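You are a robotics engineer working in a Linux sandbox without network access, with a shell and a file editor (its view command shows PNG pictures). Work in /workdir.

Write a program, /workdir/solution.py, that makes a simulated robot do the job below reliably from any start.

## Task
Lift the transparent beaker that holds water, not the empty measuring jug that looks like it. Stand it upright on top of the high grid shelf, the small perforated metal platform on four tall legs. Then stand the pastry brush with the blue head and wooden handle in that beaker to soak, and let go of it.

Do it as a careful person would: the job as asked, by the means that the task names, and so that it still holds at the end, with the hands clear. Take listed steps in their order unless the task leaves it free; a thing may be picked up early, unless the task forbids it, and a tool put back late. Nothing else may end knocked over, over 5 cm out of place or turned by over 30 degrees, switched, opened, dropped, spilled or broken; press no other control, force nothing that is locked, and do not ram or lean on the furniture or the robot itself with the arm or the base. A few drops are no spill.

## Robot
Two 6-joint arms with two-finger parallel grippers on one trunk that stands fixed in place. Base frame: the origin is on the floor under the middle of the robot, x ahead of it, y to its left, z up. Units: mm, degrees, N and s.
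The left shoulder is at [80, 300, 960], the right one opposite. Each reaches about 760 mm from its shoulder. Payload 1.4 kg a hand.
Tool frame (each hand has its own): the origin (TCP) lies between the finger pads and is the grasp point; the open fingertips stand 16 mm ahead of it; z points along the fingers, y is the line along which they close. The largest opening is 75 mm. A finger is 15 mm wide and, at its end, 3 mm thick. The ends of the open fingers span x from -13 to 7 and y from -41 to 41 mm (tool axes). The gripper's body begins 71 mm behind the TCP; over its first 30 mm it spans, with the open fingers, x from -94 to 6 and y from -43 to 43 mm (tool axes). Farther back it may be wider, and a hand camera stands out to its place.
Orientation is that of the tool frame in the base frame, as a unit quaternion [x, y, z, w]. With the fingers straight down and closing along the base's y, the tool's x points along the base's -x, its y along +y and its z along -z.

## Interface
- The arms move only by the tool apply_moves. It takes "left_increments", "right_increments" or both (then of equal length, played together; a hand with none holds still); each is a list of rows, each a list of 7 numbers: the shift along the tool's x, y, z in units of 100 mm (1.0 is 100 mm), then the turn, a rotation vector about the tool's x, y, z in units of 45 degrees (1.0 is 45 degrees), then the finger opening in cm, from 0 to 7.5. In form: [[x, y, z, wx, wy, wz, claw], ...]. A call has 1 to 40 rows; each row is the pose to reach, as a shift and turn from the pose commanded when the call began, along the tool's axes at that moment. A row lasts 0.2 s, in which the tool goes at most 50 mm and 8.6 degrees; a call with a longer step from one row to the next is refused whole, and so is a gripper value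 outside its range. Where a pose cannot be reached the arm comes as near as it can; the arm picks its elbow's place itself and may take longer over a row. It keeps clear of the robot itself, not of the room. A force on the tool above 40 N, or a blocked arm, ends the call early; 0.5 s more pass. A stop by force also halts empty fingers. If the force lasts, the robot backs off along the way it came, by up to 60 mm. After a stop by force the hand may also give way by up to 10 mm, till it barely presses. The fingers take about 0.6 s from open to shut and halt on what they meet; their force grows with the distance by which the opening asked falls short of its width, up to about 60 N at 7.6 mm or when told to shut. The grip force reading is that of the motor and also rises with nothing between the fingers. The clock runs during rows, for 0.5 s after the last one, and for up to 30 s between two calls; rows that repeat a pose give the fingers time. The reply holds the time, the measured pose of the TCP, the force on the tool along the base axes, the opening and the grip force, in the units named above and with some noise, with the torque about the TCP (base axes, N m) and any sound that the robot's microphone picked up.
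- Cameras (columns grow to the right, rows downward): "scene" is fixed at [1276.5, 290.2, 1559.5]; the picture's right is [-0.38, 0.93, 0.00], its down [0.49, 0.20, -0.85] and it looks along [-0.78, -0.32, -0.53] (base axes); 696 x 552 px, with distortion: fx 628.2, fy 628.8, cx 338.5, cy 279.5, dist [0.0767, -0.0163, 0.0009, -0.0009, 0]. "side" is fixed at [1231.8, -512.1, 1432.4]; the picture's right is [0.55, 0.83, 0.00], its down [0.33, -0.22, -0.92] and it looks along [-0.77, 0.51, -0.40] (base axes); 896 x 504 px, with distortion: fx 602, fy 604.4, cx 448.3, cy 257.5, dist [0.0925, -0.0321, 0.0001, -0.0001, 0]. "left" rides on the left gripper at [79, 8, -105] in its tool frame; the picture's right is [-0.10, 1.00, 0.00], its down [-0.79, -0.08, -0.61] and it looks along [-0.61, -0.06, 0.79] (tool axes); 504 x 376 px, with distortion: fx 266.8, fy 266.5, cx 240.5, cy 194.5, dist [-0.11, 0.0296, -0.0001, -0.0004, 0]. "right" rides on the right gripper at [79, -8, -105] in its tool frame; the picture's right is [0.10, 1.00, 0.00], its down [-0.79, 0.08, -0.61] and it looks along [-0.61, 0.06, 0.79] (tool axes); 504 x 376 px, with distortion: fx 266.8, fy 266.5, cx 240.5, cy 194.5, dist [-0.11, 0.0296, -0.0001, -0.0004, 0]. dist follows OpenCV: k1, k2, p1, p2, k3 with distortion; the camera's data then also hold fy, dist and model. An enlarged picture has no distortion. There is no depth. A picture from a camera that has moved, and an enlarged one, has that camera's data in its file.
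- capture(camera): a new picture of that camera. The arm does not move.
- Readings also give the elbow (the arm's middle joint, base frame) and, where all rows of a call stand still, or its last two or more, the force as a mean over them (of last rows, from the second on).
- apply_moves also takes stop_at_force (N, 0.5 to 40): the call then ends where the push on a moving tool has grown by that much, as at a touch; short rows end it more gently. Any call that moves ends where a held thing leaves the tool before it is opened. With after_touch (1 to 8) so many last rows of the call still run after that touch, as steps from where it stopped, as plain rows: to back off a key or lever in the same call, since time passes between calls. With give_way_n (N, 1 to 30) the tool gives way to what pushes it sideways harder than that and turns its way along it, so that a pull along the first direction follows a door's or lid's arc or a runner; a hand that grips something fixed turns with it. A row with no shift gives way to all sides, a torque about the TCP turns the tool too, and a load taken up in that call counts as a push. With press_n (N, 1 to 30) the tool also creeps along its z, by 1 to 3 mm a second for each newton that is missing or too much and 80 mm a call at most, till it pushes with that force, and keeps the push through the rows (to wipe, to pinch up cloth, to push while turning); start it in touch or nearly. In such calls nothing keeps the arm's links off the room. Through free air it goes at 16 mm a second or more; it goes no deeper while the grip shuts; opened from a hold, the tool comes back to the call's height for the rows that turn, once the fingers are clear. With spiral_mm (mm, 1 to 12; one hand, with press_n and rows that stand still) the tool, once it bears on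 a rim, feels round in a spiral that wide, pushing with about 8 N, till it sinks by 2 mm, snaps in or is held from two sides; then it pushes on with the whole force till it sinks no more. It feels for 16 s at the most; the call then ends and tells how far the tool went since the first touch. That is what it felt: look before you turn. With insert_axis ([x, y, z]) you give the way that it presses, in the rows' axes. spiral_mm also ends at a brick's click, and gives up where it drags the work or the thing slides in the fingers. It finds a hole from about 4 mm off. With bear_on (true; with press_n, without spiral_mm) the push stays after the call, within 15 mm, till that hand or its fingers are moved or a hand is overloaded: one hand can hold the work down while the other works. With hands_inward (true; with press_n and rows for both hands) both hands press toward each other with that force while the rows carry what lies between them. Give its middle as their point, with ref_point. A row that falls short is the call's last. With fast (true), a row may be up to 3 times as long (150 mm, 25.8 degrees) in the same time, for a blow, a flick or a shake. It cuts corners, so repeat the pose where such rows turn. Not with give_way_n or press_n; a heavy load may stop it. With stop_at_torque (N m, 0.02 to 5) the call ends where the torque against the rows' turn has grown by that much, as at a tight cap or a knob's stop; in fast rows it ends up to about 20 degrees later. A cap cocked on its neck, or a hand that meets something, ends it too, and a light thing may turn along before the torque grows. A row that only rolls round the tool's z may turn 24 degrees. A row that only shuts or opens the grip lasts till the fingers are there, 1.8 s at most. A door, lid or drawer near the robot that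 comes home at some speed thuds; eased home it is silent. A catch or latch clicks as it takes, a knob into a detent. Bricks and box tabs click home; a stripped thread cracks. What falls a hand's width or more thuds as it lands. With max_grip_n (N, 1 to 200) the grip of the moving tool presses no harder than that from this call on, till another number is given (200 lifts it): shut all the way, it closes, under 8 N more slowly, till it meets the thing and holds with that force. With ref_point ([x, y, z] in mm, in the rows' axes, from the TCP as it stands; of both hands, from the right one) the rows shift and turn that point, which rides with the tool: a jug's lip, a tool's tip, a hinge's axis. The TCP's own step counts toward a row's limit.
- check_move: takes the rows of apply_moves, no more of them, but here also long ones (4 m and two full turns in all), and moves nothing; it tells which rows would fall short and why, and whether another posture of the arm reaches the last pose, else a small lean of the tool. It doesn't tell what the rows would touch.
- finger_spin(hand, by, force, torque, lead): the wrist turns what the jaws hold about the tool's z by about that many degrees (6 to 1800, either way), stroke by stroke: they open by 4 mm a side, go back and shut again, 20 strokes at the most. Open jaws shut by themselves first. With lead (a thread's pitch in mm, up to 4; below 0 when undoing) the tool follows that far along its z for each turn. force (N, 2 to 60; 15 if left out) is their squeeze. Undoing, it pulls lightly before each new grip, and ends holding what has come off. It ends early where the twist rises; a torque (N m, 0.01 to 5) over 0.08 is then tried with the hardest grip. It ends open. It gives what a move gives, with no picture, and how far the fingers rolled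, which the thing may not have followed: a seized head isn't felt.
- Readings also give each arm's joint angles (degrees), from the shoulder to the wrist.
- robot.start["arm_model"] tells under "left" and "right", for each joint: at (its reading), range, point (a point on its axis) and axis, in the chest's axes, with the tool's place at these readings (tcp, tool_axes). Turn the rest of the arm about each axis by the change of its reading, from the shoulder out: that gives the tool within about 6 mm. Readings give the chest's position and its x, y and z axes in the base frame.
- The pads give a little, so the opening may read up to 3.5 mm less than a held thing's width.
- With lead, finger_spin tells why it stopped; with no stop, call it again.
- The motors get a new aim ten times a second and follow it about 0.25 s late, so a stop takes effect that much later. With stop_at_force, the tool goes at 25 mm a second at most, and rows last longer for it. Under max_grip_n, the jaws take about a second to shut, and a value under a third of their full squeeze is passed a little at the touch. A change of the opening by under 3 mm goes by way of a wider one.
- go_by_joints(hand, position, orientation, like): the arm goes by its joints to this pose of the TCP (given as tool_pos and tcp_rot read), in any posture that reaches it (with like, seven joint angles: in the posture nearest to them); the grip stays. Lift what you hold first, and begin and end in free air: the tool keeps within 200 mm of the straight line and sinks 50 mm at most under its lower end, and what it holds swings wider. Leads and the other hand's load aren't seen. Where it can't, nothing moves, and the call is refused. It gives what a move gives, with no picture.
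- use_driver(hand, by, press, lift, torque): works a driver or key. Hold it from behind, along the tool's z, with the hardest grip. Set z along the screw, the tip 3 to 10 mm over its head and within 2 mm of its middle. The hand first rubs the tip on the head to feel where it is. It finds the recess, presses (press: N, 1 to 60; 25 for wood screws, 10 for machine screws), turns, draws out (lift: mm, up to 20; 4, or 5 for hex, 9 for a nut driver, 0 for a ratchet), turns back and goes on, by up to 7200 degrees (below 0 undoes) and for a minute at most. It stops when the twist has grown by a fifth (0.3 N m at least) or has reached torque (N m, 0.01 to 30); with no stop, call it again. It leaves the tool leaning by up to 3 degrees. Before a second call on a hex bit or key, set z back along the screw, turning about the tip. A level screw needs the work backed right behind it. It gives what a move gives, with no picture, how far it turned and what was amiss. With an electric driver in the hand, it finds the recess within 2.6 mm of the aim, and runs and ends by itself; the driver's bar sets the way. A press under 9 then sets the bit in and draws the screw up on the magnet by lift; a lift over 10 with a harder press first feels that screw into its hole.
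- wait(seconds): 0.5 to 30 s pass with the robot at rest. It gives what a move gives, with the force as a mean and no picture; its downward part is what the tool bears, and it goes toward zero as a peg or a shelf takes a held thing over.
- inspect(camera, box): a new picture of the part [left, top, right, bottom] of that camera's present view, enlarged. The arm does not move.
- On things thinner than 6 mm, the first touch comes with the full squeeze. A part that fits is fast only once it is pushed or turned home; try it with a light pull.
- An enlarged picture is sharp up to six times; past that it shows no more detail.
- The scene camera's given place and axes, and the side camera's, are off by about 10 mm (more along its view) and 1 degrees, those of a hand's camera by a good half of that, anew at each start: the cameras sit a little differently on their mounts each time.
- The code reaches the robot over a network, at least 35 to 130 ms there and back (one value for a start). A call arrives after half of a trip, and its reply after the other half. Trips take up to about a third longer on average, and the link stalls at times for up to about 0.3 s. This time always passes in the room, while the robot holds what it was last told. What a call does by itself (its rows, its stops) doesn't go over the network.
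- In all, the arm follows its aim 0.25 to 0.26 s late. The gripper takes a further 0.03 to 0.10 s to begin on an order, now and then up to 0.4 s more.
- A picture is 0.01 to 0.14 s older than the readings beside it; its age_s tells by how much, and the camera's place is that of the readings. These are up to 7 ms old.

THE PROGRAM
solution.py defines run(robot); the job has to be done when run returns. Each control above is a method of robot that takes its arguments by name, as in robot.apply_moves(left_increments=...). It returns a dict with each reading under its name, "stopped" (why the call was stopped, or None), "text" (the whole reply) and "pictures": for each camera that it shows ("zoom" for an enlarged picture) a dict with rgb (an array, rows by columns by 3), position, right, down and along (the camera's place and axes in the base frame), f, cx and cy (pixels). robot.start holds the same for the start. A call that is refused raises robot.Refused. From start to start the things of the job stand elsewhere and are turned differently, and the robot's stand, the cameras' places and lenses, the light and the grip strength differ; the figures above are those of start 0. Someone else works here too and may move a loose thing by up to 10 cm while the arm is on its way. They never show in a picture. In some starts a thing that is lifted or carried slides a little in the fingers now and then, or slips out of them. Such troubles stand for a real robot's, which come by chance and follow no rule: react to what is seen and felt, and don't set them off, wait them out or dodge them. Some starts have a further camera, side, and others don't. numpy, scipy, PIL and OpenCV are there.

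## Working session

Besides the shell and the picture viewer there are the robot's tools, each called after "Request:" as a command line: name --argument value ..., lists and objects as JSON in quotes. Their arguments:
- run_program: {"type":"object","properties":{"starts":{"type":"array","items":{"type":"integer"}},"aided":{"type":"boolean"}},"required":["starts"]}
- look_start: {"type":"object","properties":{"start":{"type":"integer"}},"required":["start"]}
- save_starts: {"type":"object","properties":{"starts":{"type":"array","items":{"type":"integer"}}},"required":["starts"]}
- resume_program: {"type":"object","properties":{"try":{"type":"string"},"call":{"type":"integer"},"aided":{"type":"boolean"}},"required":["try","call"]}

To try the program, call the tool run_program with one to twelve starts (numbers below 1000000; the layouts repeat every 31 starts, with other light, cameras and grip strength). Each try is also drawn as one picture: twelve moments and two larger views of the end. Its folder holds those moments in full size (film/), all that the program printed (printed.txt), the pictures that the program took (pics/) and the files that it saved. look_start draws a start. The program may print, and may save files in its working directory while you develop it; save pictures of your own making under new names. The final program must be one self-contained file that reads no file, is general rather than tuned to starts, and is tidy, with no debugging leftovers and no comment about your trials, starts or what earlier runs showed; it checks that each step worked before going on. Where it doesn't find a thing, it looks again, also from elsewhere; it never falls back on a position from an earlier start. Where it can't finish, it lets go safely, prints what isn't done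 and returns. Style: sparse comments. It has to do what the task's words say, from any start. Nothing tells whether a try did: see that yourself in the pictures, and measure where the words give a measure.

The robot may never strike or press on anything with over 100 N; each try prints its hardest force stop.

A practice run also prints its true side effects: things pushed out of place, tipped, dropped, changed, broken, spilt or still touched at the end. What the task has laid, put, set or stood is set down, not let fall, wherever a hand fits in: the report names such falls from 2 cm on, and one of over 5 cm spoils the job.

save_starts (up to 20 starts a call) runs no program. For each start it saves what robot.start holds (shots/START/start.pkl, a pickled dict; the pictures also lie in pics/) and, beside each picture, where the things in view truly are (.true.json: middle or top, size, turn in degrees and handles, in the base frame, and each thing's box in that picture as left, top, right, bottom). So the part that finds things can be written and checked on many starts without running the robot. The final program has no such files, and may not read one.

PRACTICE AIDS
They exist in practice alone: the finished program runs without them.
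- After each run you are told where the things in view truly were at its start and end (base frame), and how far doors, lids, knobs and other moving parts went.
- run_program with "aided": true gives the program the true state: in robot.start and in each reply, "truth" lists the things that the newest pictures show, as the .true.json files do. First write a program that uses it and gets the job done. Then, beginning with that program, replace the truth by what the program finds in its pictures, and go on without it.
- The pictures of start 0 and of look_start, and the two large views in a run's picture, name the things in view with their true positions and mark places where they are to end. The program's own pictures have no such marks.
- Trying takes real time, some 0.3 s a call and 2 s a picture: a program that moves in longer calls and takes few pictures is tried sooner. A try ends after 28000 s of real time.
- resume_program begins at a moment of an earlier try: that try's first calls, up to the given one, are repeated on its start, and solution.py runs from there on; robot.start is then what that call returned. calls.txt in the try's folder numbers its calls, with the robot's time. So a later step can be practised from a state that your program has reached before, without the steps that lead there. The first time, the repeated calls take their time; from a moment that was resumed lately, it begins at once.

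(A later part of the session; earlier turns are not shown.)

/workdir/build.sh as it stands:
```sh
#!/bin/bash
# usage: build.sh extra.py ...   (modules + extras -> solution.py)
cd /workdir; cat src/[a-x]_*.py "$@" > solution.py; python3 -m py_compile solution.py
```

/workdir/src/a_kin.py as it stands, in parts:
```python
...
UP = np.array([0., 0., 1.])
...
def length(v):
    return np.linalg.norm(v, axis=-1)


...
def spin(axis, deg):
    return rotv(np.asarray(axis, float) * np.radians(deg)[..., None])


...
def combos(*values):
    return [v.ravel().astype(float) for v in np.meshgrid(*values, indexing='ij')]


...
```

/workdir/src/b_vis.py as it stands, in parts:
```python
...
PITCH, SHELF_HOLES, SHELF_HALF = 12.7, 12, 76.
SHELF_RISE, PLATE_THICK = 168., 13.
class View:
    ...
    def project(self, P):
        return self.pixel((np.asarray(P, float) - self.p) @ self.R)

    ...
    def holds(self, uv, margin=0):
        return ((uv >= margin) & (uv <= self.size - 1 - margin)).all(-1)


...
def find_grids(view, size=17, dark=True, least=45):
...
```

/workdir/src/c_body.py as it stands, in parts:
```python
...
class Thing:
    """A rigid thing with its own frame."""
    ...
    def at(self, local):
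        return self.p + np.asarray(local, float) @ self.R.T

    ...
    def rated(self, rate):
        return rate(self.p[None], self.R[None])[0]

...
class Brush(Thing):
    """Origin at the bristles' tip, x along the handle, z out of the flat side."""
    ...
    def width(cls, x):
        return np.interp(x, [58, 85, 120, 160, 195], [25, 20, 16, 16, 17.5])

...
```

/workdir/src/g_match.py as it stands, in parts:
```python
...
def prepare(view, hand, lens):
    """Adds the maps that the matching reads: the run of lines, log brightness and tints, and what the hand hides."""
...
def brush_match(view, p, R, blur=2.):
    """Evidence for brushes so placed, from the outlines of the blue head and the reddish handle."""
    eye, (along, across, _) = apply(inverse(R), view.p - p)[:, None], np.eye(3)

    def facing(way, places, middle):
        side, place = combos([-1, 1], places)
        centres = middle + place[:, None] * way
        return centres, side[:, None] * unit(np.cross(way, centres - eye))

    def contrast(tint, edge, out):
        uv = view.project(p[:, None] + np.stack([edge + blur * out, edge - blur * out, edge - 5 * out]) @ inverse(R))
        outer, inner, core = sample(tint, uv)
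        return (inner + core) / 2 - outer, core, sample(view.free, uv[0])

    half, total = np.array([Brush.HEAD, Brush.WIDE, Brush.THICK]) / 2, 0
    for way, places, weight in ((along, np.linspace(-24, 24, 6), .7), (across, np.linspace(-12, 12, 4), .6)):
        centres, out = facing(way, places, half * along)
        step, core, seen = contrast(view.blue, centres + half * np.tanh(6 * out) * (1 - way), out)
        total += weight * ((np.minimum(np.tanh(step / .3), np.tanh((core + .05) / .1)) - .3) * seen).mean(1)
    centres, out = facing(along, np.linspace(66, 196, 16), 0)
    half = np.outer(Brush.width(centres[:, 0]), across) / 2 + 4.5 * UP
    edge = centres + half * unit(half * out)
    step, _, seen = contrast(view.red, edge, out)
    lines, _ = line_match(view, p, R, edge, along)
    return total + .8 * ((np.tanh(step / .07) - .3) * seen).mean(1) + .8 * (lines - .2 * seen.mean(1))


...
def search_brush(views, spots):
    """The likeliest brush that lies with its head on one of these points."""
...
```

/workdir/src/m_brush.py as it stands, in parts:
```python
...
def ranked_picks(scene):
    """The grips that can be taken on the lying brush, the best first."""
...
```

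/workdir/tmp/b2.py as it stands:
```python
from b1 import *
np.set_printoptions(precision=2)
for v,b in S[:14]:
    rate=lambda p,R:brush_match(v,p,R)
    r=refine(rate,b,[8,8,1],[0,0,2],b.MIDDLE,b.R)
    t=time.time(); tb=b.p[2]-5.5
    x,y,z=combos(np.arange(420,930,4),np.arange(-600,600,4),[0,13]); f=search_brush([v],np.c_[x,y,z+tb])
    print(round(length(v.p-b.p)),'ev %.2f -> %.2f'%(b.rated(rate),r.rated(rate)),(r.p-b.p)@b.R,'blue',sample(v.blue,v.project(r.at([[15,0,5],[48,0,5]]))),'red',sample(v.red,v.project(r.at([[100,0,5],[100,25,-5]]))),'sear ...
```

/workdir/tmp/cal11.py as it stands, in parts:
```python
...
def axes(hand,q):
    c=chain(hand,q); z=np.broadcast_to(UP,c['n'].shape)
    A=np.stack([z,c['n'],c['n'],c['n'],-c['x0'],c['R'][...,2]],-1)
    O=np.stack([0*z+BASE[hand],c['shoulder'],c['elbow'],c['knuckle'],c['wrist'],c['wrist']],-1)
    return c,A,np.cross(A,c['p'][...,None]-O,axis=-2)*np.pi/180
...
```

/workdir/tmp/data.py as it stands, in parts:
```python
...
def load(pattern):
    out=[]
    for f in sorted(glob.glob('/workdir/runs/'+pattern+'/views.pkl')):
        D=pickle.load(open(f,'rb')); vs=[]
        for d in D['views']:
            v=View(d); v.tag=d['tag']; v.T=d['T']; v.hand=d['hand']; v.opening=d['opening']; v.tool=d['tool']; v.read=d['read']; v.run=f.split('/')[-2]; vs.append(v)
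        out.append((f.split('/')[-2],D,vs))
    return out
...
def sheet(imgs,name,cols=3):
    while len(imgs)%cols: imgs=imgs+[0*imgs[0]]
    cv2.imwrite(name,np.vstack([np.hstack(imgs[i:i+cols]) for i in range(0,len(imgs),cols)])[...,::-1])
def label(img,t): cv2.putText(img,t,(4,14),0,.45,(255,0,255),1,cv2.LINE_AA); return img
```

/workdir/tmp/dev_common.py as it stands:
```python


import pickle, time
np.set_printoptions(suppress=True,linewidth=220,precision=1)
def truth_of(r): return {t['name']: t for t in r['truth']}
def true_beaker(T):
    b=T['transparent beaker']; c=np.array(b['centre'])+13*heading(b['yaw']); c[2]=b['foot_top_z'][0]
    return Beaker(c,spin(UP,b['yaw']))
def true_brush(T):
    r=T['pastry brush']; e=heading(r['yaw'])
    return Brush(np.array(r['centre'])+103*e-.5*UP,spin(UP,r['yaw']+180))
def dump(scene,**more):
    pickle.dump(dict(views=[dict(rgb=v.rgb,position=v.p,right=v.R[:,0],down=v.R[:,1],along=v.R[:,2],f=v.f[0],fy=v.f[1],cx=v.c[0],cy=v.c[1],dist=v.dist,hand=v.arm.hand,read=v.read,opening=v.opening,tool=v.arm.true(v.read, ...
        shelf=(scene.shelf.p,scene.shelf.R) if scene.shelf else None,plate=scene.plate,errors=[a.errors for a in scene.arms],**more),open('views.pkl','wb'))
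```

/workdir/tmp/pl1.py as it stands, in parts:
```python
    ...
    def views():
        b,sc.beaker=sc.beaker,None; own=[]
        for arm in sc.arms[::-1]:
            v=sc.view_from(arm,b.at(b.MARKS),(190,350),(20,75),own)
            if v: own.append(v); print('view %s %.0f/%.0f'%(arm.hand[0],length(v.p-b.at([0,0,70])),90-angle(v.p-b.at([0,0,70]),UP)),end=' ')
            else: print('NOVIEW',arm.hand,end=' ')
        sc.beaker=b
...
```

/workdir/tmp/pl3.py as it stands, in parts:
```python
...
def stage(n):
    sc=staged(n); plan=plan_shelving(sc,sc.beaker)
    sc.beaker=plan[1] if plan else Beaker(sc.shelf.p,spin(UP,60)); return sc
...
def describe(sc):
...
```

```bash
cd /workdir && sed -i 's/lines, _ = line_match(view, p, R, edge, along)/lines, _ = line_match(view, p, R, edge, along[None])/' src/g_match.py && python tmp/b2.py
```

```text
448 ev 1.12 -> 1.53 [2.2  2.3  0.08] blue [0.35 0.44] red [0.23 0.19] search 1.53 off 4 t 0.4
532 ev -0.98 -> -0.74 [-2.79 -4.24 -0.16] blue [-0.18 -0.07] red [ 0.03 -0.01] search 0.67 off 570 t 0.3
601 ev 0.32 -> 0.92 [ 5.09 -0.   -0.09] blue [0.3  0.16] red [0.24 0.18] search 0.99 off 5 t 0.3
544 ev 0.19 -> 0.60 [ 2.73  0.88 -0.05] blue [-0.1   0.41] red [0.19 0.13] search 0.63 off 3 t 0.3
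447 ev -0.82 -> -0.65 [9.89 0.21 0.26] blue [0.01 0.01] red [ 0.03 -0.04] search 0.98 off 465 t 0.4
695 ev 0.29 -> 0.78 [ 5.87 -0.73 -0.17] blue [0.24 0.3 ] red [0.26 0.22] search 0.84 off 398 t 0.3
767 ev -1.54 -> -0.88 [  3.8  -18.1   -0.15] blue [-0.08 -0.1 ] red [0.03 0.05] search 1.05 off 405 t 0.3
460 ev 1.28 -> 1.49 [2.65 0.96 0.03] blue [0.44 0.55] red [0.18 0.12] search 0.89 off 464 t 0.3
521 ev -1.05 -> -0.54 [  4.28 -14.88   0.08] blue [0.01 0.08] red [-0.04 -0.04] search 0.90 off 463 t 0.3
689 ev -1.57 -> -1.40 [-4.08  7.25  0.03] blue [-0.13 -0.12] red [0.12 0.08] search 0.50 off 547 t 0.3
590 ev -1.25 -> -0.98 [-9.84  3.51  0.28] blue [-0.17 -0.17] red [0.13 0.09] search 0.49 off 531 t 0.3
546 ev 0.44 -> 1.24 [ 7.88 -0.8   0.25] blue [0.51 0.51] red [0.17 0.13] search 1.26 off 17 t 0.3
550 ev -0.76 -> -0.70 [-5.75 -2.83 -0.17] blue [0.06 0.07] red [-0.03 -0.08] search 0.52 off 400 t 0.3
723 ev -1.11 -> -0.41 [ 4.17 12.86 -0.17] blue [0.06 0.03] red [-0.04 -0.01] search 1.04 off 488 t 0.3
```

```bash
cd /workdir && ./build.sh tmp/dev_common.py tmp/test_all.py
```

```text
(no output)
```

Request:
run_program --starts '[0,3,19,22]' --aided true

```text
start 0: the program ran to its end; ended at 639 s after 228 calls; force stops 0; side effects: none; picture: runs/019_start0/film.png
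truly, at the start (base frame, mm): transparent beaker middle [770.0, -71.0, 928.0], turned -4.0 degrees; high grid shelf top [631.0, -252.0, 1041.0], turned 0.0 degrees; pastry brush middle [568.0, -30.0, 866.0], turned -98.0 degrees; measuring cup middle [757.0, 296.0, 877.0], turned 0.0 degrees; wax paper box lid middle [772.0, 520.0, 919.0], turned to 18.6 degrees (shut 0.0, open 130.0); wax paper box middle [769.0, 532.0, 886.0], turned 18.0 degrees; wax paper roll middle [768.0, 534.0, 883.0], turned 18.0 degrees
truly, at the end (base frame, mm): transparent beaker middle [620.0, -254.0, 1096.0], turned 4.0 degrees; high grid shelf top [631.0, -252.0, 1041.0], turned 0.0 degrees; pastry brush middle [592.0, -262.0, 1140.0], turned 37.0 degrees; beaker top [633.0, -253.0, 1045.0], turned 4.0 degrees; measuring cup middle [757.0, 296.0, 877.0], turned 0.0 degrees
truly, parts that move: wax paper box lid turns from 0 (shut) to 130 (open) degrees: 18.6 at the start, 18.6 to 18.6 on the way, 18.6 at the end
off [ 0.4 -1.   0.5] 7
    found seen [782.1 -71.  876.8] -5 views 9 true [783.0, -72.0, 877.0] -4.0 0 
plan right 34.0 [-86.5   0.   70. ] pitch 25 9.6 9.6 [ 631.3 -252.8 1041.7] 5
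    sight ev 0.76 handle 0.99/1.00 moved [-0.5 -2.   0.5] tilt 0
    sight ev 0.67 handle 0.98/1.00 moved [-0.1  1.1 -0.9] tilt 0
    shut  open right 17.1
    raised  open right 17.1
    sight ev 0.63 handle 0.51/0.52 moved [ 3.3 -1.2  4.4] tilt 1
    sight ev 0.64 handle 0.55/0.60 moved [-5.1 -1.  -5.2] tilt 3
    hover true [632.0, -253.0, 1087.0] 4.0 2  open right 17.1
    borne  open right 17.3
    found seen [ 633.1 -251.3 1044.6] 5 views 15 true [633.0, -253.0, 1045.0] 4.0 0 
    foundb [568.3 -30.3 863.9] 83 views 18 err [-0. -0. -2.] axis 2 
pick left place 120.0 pitch 51.0 lean -6.0 twist 15.0 score -1.7
    #18 left brush ev 1.08 moved [-5.3  0.8  1.3] [-0. -0. -1.] err [-6.  0. -1.] axis 2
    #19 left brush ev 1.15 moved [-2.2 -0.7  1.5] [-0.   0.   0.4] err [-8. -0.  1.] axis 2
    down [('left', np.float64(4.9)), ('right', np.float64(246.1))] 
    shut  open left 16.1
    #20 right brush ev 1.64 moved [ 6.   3.2 -3.9] [-4.2  1.3  0.4] err [-0.  2. -1.] axis 3
handover [179.4  -0.   -5.2] z [-0.1  0.   1. ] y [ 0. -1.  0.] at [ 498.3  -55.6 1054. ] score -0.5
    #21 right brush ev 0.87 moved [ 3.2 -5.9  1.7] [-0.   0.2  1.6] err [ 3. -2.  0.] axis 1
    #22 right brush ev 0.88 moved [2.9 0.1 1.1] [-0.  -0.1  0. ] err [ 6. -1.  1.] axis 2
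    taken  open left 16.1 open right 16.6
    #23 left brush ev 0.91 moved [-10.    3.8  -4.8] [-2.5 -4.8 -2.7] err [-5.  2. -2.] axis 4
    #24 left brush ev 1.64 moved [-0.1  1.9  7.9] [ 4.7  5.  -0.3] err [-5.  6.  5.] axis 3
    aimed  open right 16.6
    dipped [598.0, -262.0, 1147.0] [1048.0, 1246.0] 69 err [-4.  6.  5.] axis 4  open right 16.6
    final [592.0, -262.0, 1140.0] [1045.0, 1235.0] 63 
    final [592.0, -262.0, 1140.0] [1045.0, 1235.0] 63 
DONE

start 3: the program ran to its end; ended at 1018 s after 303 calls; force stops 0; side effects: none; picture: runs/019_start3/film.png
truly, at the start (base frame, mm): transparent beaker middle [675.0, 23.0, 928.0], turned -100.0 degrees; high grid shelf top [581.0, -152.0, 1041.0], turned 0.0 degrees; pastry brush middle [553.0, 108.0, 866.0], turned -81.0 degrees; beaker top [673.0, 10.0, 877.0], turned -100.0 degrees; measuring cup middle [707.0, 396.0, 877.0], turned 0.0 degrees; measuring cup middle [771.0, 208.0, 875.0], turned 63.0 degrees; measuring cup middle [778.0, 213.0, 882.0], turned 63.0 degrees
truly, at the end (base frame, mm): transparent beaker middle [578.0, -141.0, 1096.0], turned -72.0 degrees; high grid shelf top [581.0, -152.0, 1041.0], turned 0.0 degrees; pastry brush middle [548.0, -132.0, 1138.0], turned -49.0 degrees; beaker top [582.0, -154.0, 1045.0], turned -72.0 degrees; measuring cup middle [707.0, 396.0, 877.0], turned 0.0 degrees
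truly, parts that move: wax paper box lid turns from 0 (shut) to 130 (open) degrees: 18.6 at the start, 18.6 to 18.6 on the way, 18.6 at the end; upright clamp screw turns from 0 (shut) to 3700 (open) degrees: 7.3 at the start, 7.3 to 7.3 on the way, 7.3 at the end
off [ 0.8  0.3 -1.7] 7
    found seen [672.9   8.1 877.2] -99 views 10 true [673.0, 10.0, 877.0] -100.0 0 
plan left 34.0 [-86.5   0.   78. ] pitch 20 8.5 8.2 [ 581.2 -151.9 1039.5] -65
    sight ev 0.78 handle 1.00/1.00 moved [ 1.5 -0.9  1.1] tilt 0
    sight ev 0.75 handle 0.91/0.92 moved [-0.3  1.8  1.1] tilt 0
    shut  open left 17.4
    raised  open left 17.4
    sight ev 0.19 handle 0.33/0.55 moved [ 7.3 -8.3 19.8] tilt 7
    sight ev 0.04 handle 0.20/0.49 moved [ 7.7 -8.2 23.5] tilt 5
    hover true [666.0, 4.0, 895.0] -100.0 3  open left 17.4
    borne  open left 17.4
the beaker is not held well
    found seen [677.2   3.9 877.9] -100 views 16 true [683.0, 4.0, 877.0] -99.0 0 
plan left 34.0 [-86.5   0.   70. ] pitch 20 8.8 8.0 [ 581.1 -152.1 1039.5] -70
    sight ev 0.91 handle 1.00/1.00 moved [ 4.7 -2.1  0.7] tilt 0
    sight ev 0.93 handle 0.94/0.94 moved [0.8 2.1 0.8] tilt 0
    shut  open left 17.4
    raised  open left 17.4
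    sight ev 0.94 handle 0.60/0.60 moved [ 1.5 -2.8 -2.9] tilt 1
    sight ev 0.85 handle 0.60/0.60 moved [-0.7 -1.5 -3.5] tilt 2
    hover true [581.0, -154.0, 1082.0] -72.0 0  open left 17.4
    borne  open left 17.4
    found seen [ 579.3 -156.4 1044.8] -72 views 22 true [582.0, -154.0, 1045.0] -72.0 0 
    foundb [552.3 103.9 868.3] 101 views 25 err [-4.  1.  3.] axis 4 
pick left place 160.0 pitch 100.0 lean -6.0 twist -15.0 score -2.3
    #25 left brush ev 0.89 moved [ 0.2  0.5 -0. ] [-0.   0.  -0.6] err [-4.  2.  2.] axis 4
    #26 left brush ev -0.10 moved [-0.5  4.  -0.2] [ 0.   0.  -1.9] err [-64.  27.   5.] axis 4
the brush is no longer where it was seen
    foundb [566.1 171.3 864.6] 99 views 30 err [ 1. -0. -1.] axis 1 
pick left place 160.0 pitch 100.0 lean -6.0 twist 0.0 score -1.6
    #30 left brush ev 0.85 moved [1.4 2.4 0.1] [-0.  -0.  -0.3] err [ 3.  2. -1.] axis 2
    #31 left brush ev 0.88 moved [ 1.5  1.5 -0.1] [ 0.  -0.  -0.7] err [ 4.  4. -1.] axis 2
    down [('left', np.float64(4.3)), ('right', np.float64(250.5))] 
    shut  open left 16.0
    #32 right brush ev 1.44 moved [-6.6 -0.7 -2.5] [ 3.   2.5 -0.4] err [-2.  1. -4.] axis 1
    #33 right brush ev 1.61 moved [-0.7  4.2 -3.2] [-0.1 -4.2 -2.3] err [-4.  2. -2.] axis 2
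    aimed  open left 16.0
    dipped [551.0, -133.0, 1142.0] [1045.0, 1240.0] 115 err [-1.  2. -5.] axis 4  open left 16.0
    final [548.0, -132.0, 1138.0] [1045.0, 1230.0] 120 
    final [548.0, -132.0, 1138.0] [1045.0, 1230.0] 120 
DONE

start 19: the program ran to its end; ended at 804 s after 278 calls; force stops 0; side effects: none; picture: runs/019_start19/film.png
truly, at the start (base frame, mm): transparent beaker middle [696.0, -91.0, 928.0], turned 1.0 degrees; high grid shelf top [581.0, -252.0, 1041.0], turned 0.0 degrees; pastry brush middle [565.0, 90.0, 866.0], turned -14.0 degrees; beaker top [709.0, -91.0, 877.0], turned 1.0 degrees; measuring cup middle [707.0, 296.0, 877.0], turned 0.0 degrees; wax paper box lid middle [722.0, 520.0, 919.0], turned to 18.6 degrees (shut 0.0, open 130.0); wax paper box middle [719.0, 532.0, 886.0], turned 18.0 degrees; wax paper roll middle [718.0, 534.0, 883.0], turned 18.0 degrees; measuring cup middle [771.0, 108.0, 875.0], turned 63.0 degrees; measuring cup middle [778.0, 113.0, 882.0], turned 63.0 degrees
truly, at the end (base frame, mm): transparent beaker middle [569.0, -253.0, 1096.0], turned 3.0 degrees; high grid shelf top [581.0, -252.0, 1041.0], turned 0.0 degrees; pastry brush middle [578.0, -293.0, 1146.0], turned 66.0 degrees; beaker top [582.0, -252.0, 1045.0], turned 3.0 degrees; measuring cup middle [707.0, 296.0, 877.0], turned 0.0 degrees
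truly, parts that move: wax paper box lid turns from 0 (shut) to 130 (open) degrees: 18.6 at the start, 18.6 to 18.6 on the way, 18.6 at the end
off [ 0.3 -0.4  1.2] 6
    found seen [706.  -92.1 876.7] 1 views 8 true [709.0, -91.0, 877.0] 1.0 0 
plan right 34.0 [-86.5   0.   70. ] pitch 25 9.6 9.6 [ 581.2 -253.  1042. ] 5
    sight ev 0.88 handle 1.00/1.00 moved [ 2.3 -4.8  1.2] tilt 0
    sight ev 0.80 handle 0.99/1.00 moved [-1.3  4.1 -1.9] tilt 0
    shut  open right 17.5
    raised  open right 17.5
    sight ev 0.76 handle 0.60/0.60 moved [ 1.7 -1.   1.1] tilt 1
    sight ev 0.73 handle 0.60/0.60 moved [ 3.4 -0.2  2. ] tilt 2
    hover true [581.0, -253.0, 1080.0] 3.0 2  open right 17.5
    borne  open right 17.5
    found seen [ 580.1 -253.6 1045.5] 2 views 14 true [582.0, -252.0, 1045.0] 3.0 0 
    foundb [567.7  86.6 867.6] 168 views 17 err [-3.  3.  2.] axis 3 
pick left place 105.0 pitch 57.0 lean 0.0 twist 0.0 score -0.1
    #17 left brush ev 1.40 moved [ 0.4 -2.3 -0.3] [-0.  -0.  -1.9] err [-3.  0.  1.] axis 3
    #18 left brush ev -1.28 moved [ 1.2 -9.4  0.3] [-0.  0.  1.] err [21. 56.  1.] axis 5
the brush is no longer where it was seen
    foundb [599.1 147.7 866.5] 171 views 27 err [3. 1. 1.] axis 1 
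pick left place 105.0 pitch 57.0 lean 0.0 twist 0.0 score -0.1
    #27 left brush ev 1.01 moved [-0.2  1.6 -0.3] [-0.   0.   0.3] err [3. 2. 0.] axis 1
    #28 left brush ev 0.84 moved [-1.6 -0.2  0.4] [-0.   0.  -0.3] err [1. 2. 1.] axis 1
    down [('left', np.float64(1.1)), ('right', np.float64(241.1))] 
    shut  open left 16.0
    #29 right brush ev 1.25 moved [-20.5   1.4   2.3] [-3.3  3.7 -7.7] err [-1.  2.  1.] axis 9
handover [179.4  -0.   -5.2] z [-0.1  0.   1. ] y [ 0. -1.  0.] at [ 610.2  208.5 1036. ] score -0.4
    #30 right brush ev 0.89 moved [ 1.   0.3 -0.9] [-0.  -0.1  7.2] err [-0.  0.  1.] axis 3
    #31 right brush ev 0.90 moved [2.9 0.9 3.1] [0.  0.3 0.9] err [3. 1. 4.] axis 3
    taken  open left 16.0 open right 16.9
    #32 left brush ev 0.05 moved [-5.4 25.2 -2.4] [-10.1  -4.7 -14.6] err [-7. 37. 10.] axis 17
    #33 left brush ev 1.02 moved [ -8.  -19.5  -9.1] [ 5.  -8.1  8.2] err [-0. -5. -4.] axis 8
    #34 left brush ev 1.61 moved [5.6 8.8 4.1] [ 1.2  2.4 -4.5] err [ -1. -10.  -6.] axis 4
    aimed  open right 16.9
    dipped [578.0, -295.0, 1151.0] [1049.0, 1252.0] 83 err [-7. -7. -7.] axis 4  open right 16.7
    final [578.0, -293.0, 1146.0] [1045.0, 1248.0] 82 
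    final [578.0, -293.0, 1146.0] [1045.0, 1248.0] 82 
DONE

start 22: the program ran to its end; ended at 454 s after 162 calls; force stops 0; side effects: none; picture: runs/019_start22/film.png
truly, at the start (base frame, mm): transparent beaker middle [737.0, -5.0, 928.0], turned 0.0 degrees; high grid shelf top [631.0, -202.0, 1041.0], turned 0.0 degrees; pastry brush middle [580.0, 77.0, 866.0], turned 78.0 degrees; beaker top [750.0, -5.0, 877.0], turned 0.0 degrees; measuring cup middle [757.0, 346.0, 877.0], turned 0.0 degrees; measuring cup middle [821.0, 158.0, 875.0], turned 63.0 degrees; measuring cup middle [828.0, 163.0, 882.0], turned 63.0 degrees
truly, at the end (base frame, mm): transparent beaker middle [617.0, -202.0, 1096.0], turned 10.0 degrees; high grid shelf top [631.0, -202.0, 1041.0], turned 0.0 degrees; pastry brush middle [624.0, 26.0, 866.0], turned 77.0 degrees; beaker top [630.0, -199.0, 1045.0], turned 10.0 degrees; measuring cup middle [757.0, 346.0, 877.0], turned 0.0 degrees; measuring cup middle [828.0, 163.0, 882.0], turned 63.0 degrees; measuring cup middle [821.0, 158.0, 875.0], turned 63.0 degrees
truly, parts that move: wax paper box lid turns from 0 (shut) to 130 (open) degrees: 18.6 at the start, 18.6 to 18.6 on the way, 18.6 at the end
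off [ 0.4 -1.5 -0.1] 6
    found seen [752.   -5.6 875.2] 1 views 11 true [750.0, -5.0, 877.0] 0.0 0 
plan right 34.0 [-86.5   0.   70. ] pitch 25 9.6 9.6 [ 631.1 -203.3 1040.6] 10
    sight ev 0.68 handle 0.98/1.00 moved [-0.4  1.7  2.2] tilt 0
    sight ev 0.64 handle 1.00/1.00 moved [-1.9 -1.6 -0.1] tilt 0
    shut  open right 17.7
    raised  open right 17.7
    sight ev 0.72 handle 0.60/0.60 moved [ 1.5 -2.3 -0.7] tilt 1
    sight ev 0.77 handle 0.60/0.60 moved [ 3.  -1.8 -0.7] tilt 1
    hover true [631.0, -199.0, 1084.0] 10.0 1  open right 17.7
    borne  open right 17.7
    found seen [ 629.8 -200.  1043.8] 9 views 17 true [630.0, -199.0, 1045.0] 10.0 0 
    foundb [578.5  80.  867.8] -103 views 20 err [-2. -2.  2.] axis 4 
pick right place 180.0 pitch 51.0 lean 6.0 twist 0.0 score -2.9
    #20 right brush ev 1.38 moved [-4.1  3.3  1.2] [-0.   0.   1.2] err [-7.  1.  3.] axis 3
    #21 right brush ev -1.36 moved [-0.2 11.8  0.4] [-0.   0.  -2.2] err [-46. -43.   5.] axis 4
the brush is no longer where it was seen
    foundb [622.3  25.6 865.9] -102 views 25 err [ 1. -2. -0.] axis 1 
FAILED the brush is out of reach
```

View /workdir/runs/019_start0/film.png

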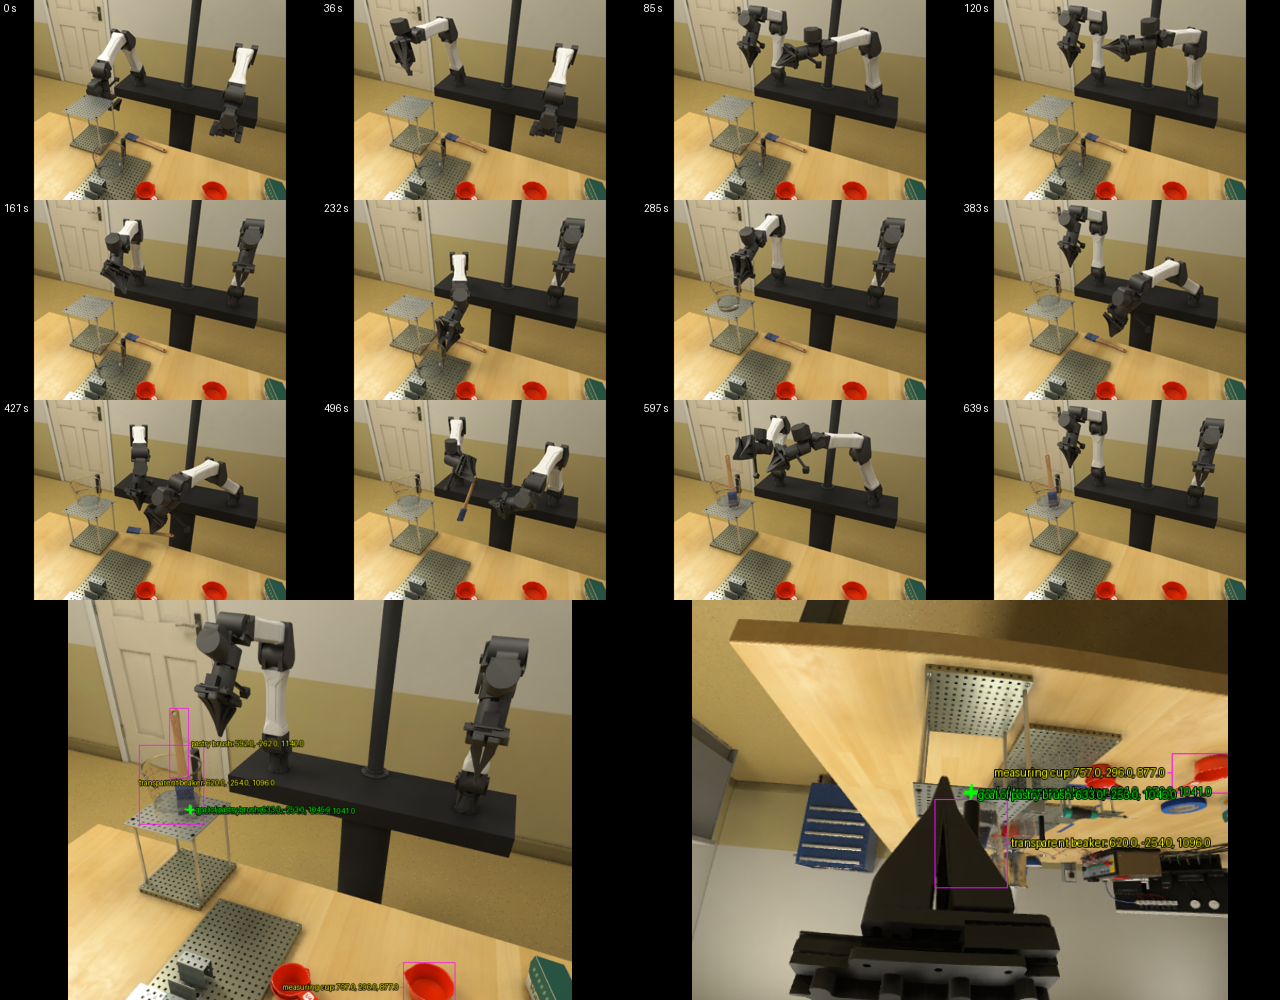

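```bash
cd /workdir && cat > tmp/b3.py <<'EOF'
from data import *
def prep(v):
    v.name=v.run if isinstance(v.run,str) else v.name
    lens=copy.copy(v); p,Rt=v.tool; lens.p,lens.R=(v.p-p)@Rt,Rt.T@v.R; prepare(v,v.hand,lens); v.lens=lens
def draw_brush(img,v,b,s=1,col=(0,255,0)):
    P=np.array([[x,y*(17.5 if x<=58 else Brush.width(x)/2),0] for x in (0,20,40,58,70,85,100,120,140,160,180,195,206) for y in (-1,1)])
    for u in v.project(b.at(P)):
        if v.holds(u): cv2.circle(img,tuple(np.round((u+.5)*s-.5).astype(int)),1,col,-1)
def show(v,k):
    im=v.rgb.copy()
    if v.T and 'old' in v.T: draw_brush(im,v,Brush(*v.T['old']),col=(255,0,0))
    if v.T and 'seen' in v.T: draw_brush(im,v,Brush(*v.T['seen']))
    return label(im,'%s #%d %s %s'%(v.run,k,v.hand,v.tag))
if __name__=='__main__':
    (n,D,V),=load(sys.argv[1]); ks=list(map(int,sys.argv[2:])) or [k for k,v in enumerate(V) if v.tag in('sightb','foundb','final')][-12:]
    sheet([show(V[k],k) for k in ks],'tmp/m.png',3)
EOF
python tmp/b3.py 019_start19
```

```text
(no output)
```

View /workdir/tmp/m.png

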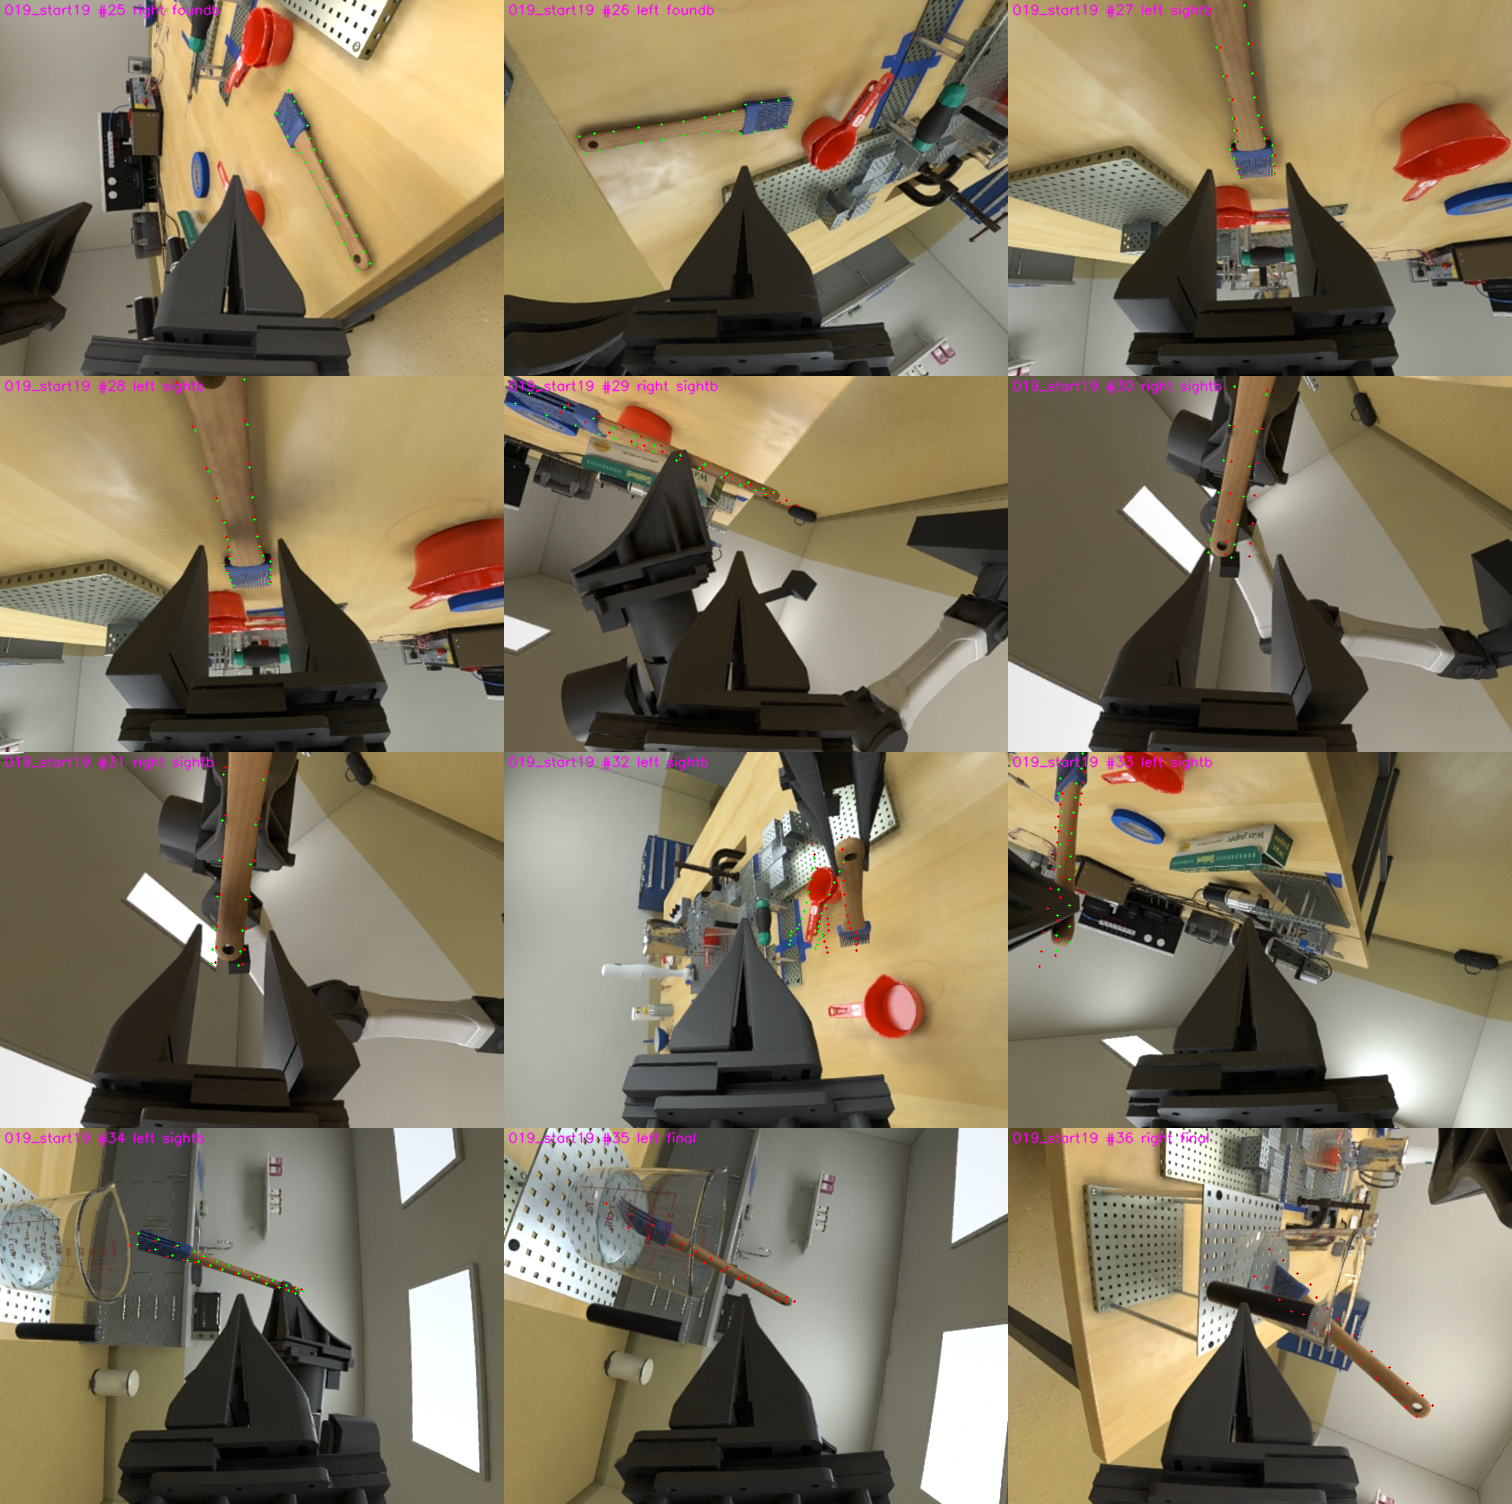

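```bash
cd /workdir && cat > tmp/pl5.py <<'EOF'
import sys; sys.path.insert(0,'tmp')
from pl3 import *
D=pickle.load(open('runs/019_start22/views.pkl','rb'))
sc=stage(22); print(D['plate'],D['errors'])
for own in (0,1):
  if own:
    sc.plate=D['plate']; sc.shelf=Thing(*D['shelf'])
    for a,e in zip(sc.arms,D['errors']): a.errors=e
  for c,h in (([578.5,80,866],-103),([622.3,25.6,865.9],-102)):
    Rr=spin(UP,h); sc.brush=Brush(c-103*Rr[:,0],Rr); describe(sc)
    P=ranked_picks(sc); print(len(P),[(k.arm.hand,k.place,k.pitch,k.lean,k.twist,round(k.score,1)) for k in P[:5]])
EOF
python tmp/pl5.py | sed 's/np.float64//g'
```

```text
(array([ -85.5,   96.5, -999. ]), array([ 530.4, 1262. , -168. ])) [array([-0.1, -0.2,  0.3, -1.3,  0.5,  2.8,  0.7, -0.9, -1.8, -0. , -0.9,  0.9,  0.1,  0.6,  0.4, -0.4,  0. ,  0.9,  0.9,  0.9,  1.3]), array([ 0.2, -0.2,  0.3, -2. , -1.2,  2.9,  1.9, -2.3, -2.2,  0.1, -0.8,  0.3, -0. ,  1.1, -0.1, -0.5,  0.1,  0.7,  0.9,  0.7,  1.3])]
left at 105.0 phi 57 lean 6 twist 15 score -1.3 cup 164 hand -0.4 [ 590.2  114.2 1035.5] take 179 phi 95 dip -0.0 t 1.4
1632 [('left', (105.0), (57.0), (6.0), (15.0), (-1.3)), ('left', (105.0), (54.0), (6.0), (15.0), (-1.3)), ('left', (90.0), (57.0), (6.0), (15.0), (-1.3)), ('left', (90.0), (54.0), (6.0), (15.0), (-1.3)), ('left', (120.0), (54.0), (6.0), (15.0), (-1.5))]
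left at 105.0 phi 45 lean 6 twist 30 score -4.1 cup 147 hand -0.4 [ 616.1   63.7 1027.2] take 179 phi 95 dip -0.0 t 0.9
160 [('right', (90.0), (42.0), (6.0), (-15.0), (-3.3)), ('right', (90.0), (45.0), (12.0), (-15.0), (-3.9)), ('left', (105.0), (45.0), (6.0), (30.0), (-4.1)), ('left', (90.0), (45.0), (6.0), (30.0), (-4.2)), ('left', (120.0), (45.0), (6.0), (30.0), (-4.3))]
right at 180.0 phi 126 lean 6 twist 0 score -2.7 cup 234 hand -3.4 [ 601.5   88.3 1042.3] take 90 phi 115 dip -inf t 1.3
64 [('left', (160.0), (120.0), (12.0), (0.0), (-2.5)), ('right', (180.0), (54.0), (6.0), (0.0), (-2.7)), ('left', (160.0), (110.0), (12.0), (0.0), (-2.8)), ('right', (160.0), (57.0), (12.0), (0.0), (-2.8)), ('left', (160.0), (51.0), (12.0), (0.0), (-3.0))]
NONE
0 []
```

```bash
cd /workdir && python - <<'EOF'
import pickle,glob,numpy as np
np.set_printoptions(suppress=True,precision=0)
for f in sorted(glob.glob('runs/01[5-9]*/views.pkl')):
    D=pickle.load(open(f,'rb')); print(f,D['plate'] and (D['plate'][0][:2],D['plate'][1][:2]))
EOF
```

```text
runs/015_start0/views.pkl (array([24., 96.]), array([294., 295.]))
runs/015_start28/views.pkl (array([36., 96.]), array([279., 296.]))
runs/015_start3/views.pkl (array([35., 97.]), array([280., 295.]))
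runs/015_start5/views.pkl (array([35., 99.]), array([294., 296.]))
runs/016_start16/views.pkl (array([ 37., 100.]), array([545., 294.]))
runs/016_start18/views.pkl (array([ 33., 100.]), array([360., 296.]))
runs/016_start2/views.pkl (array([23., 99.]), array([557., 306.]))
runs/016_start21/views.pkl (array([ 35., 100.]), array([331., 298.]))
runs/016_start26/views.pkl (array([22., 98.]), array([318., 294.]))
runs/016_start9/views.pkl (array([36., 97.]), array([293., 294.]))
runs/018_start0/views.pkl (array([24., 99.]), array([332., 297.]))
runs/018_start18/views.pkl (array([24., 97.]), array([293., 306.]))
runs/018_start2/views.pkl (array([24., 99.]), array([534., 296.]))
runs/018_start23/views.pkl (array([25., 98.]), array([346., 308.]))
runs/018_start29/views.pkl (array([24., 98.]), array([358., 295.]))
runs/018_start8/views.pkl (array([ 36., 100.]), array([281., 295.]))
runs/019_start0/views.pkl (array([24., 85.]), array([344., 307.]))
runs/019_start19/views.pkl (array([34., 97.]), array([380., 308.]))
runs/019_start22/views.pkl (array([-86.,  96.]), array([ 530., 1262.]))
runs/019_start3/views.pkl (array([23., 96.]), array([347., 308.]))
```

```bash
cd /workdir && cat > tmp/pt1.py <<'EOF'
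from data import *
np.set_printoptions(precision=0)
for n,D,V in load('01[89]_*'):
    sh=Thing(*D['shelf']); H=[]
    for v in V:
        for g in find_grids(v):
            if g.rms<.35: H.append(v.p+(g.spot+g.points@g.axes.T)@v.R.T)
    H=(np.concatenate(H)-sh.p)@sh.R
    H=H[(np.abs(H[:,2]+SHELF_RISE)<8)&(np.abs(H[:,:2]).max(1)>SHELF_HALF+15)&(length(H)<650)][:,:2]
    print(n,len(H),*[np.percentile(H,[a,100-a],axis=0).ravel() for a in (0,.5,1,2)])
EOF
python tmp/pt1.py
```

```text
018_start0 981 [ 32. 107. 324. 289.] [ 32. 107. 288. 289.] [ 42. 108. 276. 288.] [ 42. 108. 262. 288.]
018_start18 712 [ 32. 105. 285. 298.] [ 43. 105. 272. 289.] [ 44. 106. 270. 289.] [ 44. 106. 258. 286.]
018_start2 622 [ 32. 107. 526. 288.] [ 43. 107. 525. 288.] [ 43. 107. 514. 287.] [ 44. 108. 512. 285.]
018_start23 1059 [ 33. 106. 338. 300.] [ 43. 106. 300. 288.] [ 43. 107. 287. 288.] [ 43. 108. 274. 287.]
018_start29 225 [ 32. 106. 350. 287.] [ 34. 106. 338. 287.] [ 45. 106. 334. 287.] [ 45. 119. 306. 287.]
018_start8 212 [ 44. 108. 273. 287.] [ 44. 108. 273. 287.] [ 44. 108. 271. 287.] [ 44. 108. 260. 287.]
019_start0 1878 [ 32.  93. 336. 299.] [ 43. 106. 287. 288.] [ 44. 106. 285. 287.] [ 44. 107. 272. 287.]
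019_start19 2050 [ 42. 105. 372. 300.] [ 42. 105. 344. 288.] [ 42. 105. 322. 288.] [ 44. 108. 287. 287.]
019_start22 1690 [ 32. 104. 522. 289.] [ 42. 106. 503. 288.] [ 43. 107. 486. 288.] [ 44. 107. 470. 286.]
019_start3 1624 [ 31. 104. 339. 300.] [ 44. 106. 296. 288.] [ 44. 109. 285. 288.] [ 44. 110. 272. 287.]
```

```bash
cd /workdir && cat > tmp/b4.py <<'EOF'
from b3 import *
np.set_printoptions(precision=0)
out=[]
for n,D,V in load(sys.argv[1]):
    tb=D['shelf'][0][2]-181
    x,y,z=combos(np.arange(420,930,4),np.arange(-600,600,4),[0,13]); spots=np.c_[x,y,z+tb]
    for k,v in enumerate(V):
        if v.tag in('sight','sightb','final'): continue
        prep(v); f=search_brush([v],spots); ev=f.rated(lambda p,R:brush_match(v,p,R))
        Ts=[D['T']]+[w.T for w in V if w.T]; cs=np.array([t['pastry brush']['centre'] for t in Ts])
        off=length(cs-f.at([103,0,0])).min()
        print('%s#%d %.2f%s'%(n[-7:],k,ev,'' if off<20 else '!'),end='  ')
        if off>20 and ev>.5:
            im=v.rgb.copy(); draw_brush(im,v,f); out.append((ev,label(im,'%s #%d %.2f'%(n,k,ev))))
    print()
out.sort(key=lambda e:-e[0]); sheet([e[1] for e in out[:9]],'tmp/m.png',3)
EOF
python tmp/b4.py '019_*'
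```

```text
_start0#0 1.54  _start0#1 0.00!  _start0#2 0.63!  _start0#3 0.00!  _start0#4 0.00!  _start0#5 1.29  _start0#6 -0.34!  _start0#7 0.27!  _start0#8 0.00!  _start0#13 0.00!  _start0#14 0.00!  _start0#15 1.43  _start0#16 1.74  _start0#17 1.87  
start19#0 0.74!  start19#1 -0.02!  start19#2 0.09!  start19#3 -0.08!  start19#4 -0.17!  start19#5 -0.14!  start19#6 1.10!  start19#7 0.21!  start19#12 1.17  start19#13 -0.36!  start19#14 1.50  start19#15 1.60  start19#16 0.88!  start19#19 0.74!  start19#20 0.35!  start19#21 1.47  start19#22 0.53!  start19#23 0.36!  start19#24 1.56  start19#25 1.55  start19#26 1.70  
start22#0 1.35  start22#1 -0.11!  start22#2 -0.18!  start22#3 -0.19!  start22#4 -0.42!  start22#5 0.24!  start22#6 0.92!  start22#7 0.92!  start22#8 0.90!  start22#9 0.29!  start22#10 1.64  start22#15 0.69!  start22#16 -0.48!  start22#17 1.64  start22#18 1.75  start22#19 1.72  start22#22 0.61!  start22#23 1.59  start22#24 1.71  
_start3#0 0.70  _start3#1 -0.27!  _start3#2 -0.06!  _start3#3 0.95!  _start3#4 0.00!  _start3#5 -0.15!  _start3#6 -0.39!  _start3#7 0.89  _start3#8 -0.23!  _start3#9 -0.04!  _start3#14 0.32!  _start3#15 0.61  _start3#20 0.50!  _start3#21 -0.28!  _start3#22 1.66  _start3#23 1.77  _start3#24 1.63  _start3#27 1.40  _start3#28 1.81  _start3#29 1.45  
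```

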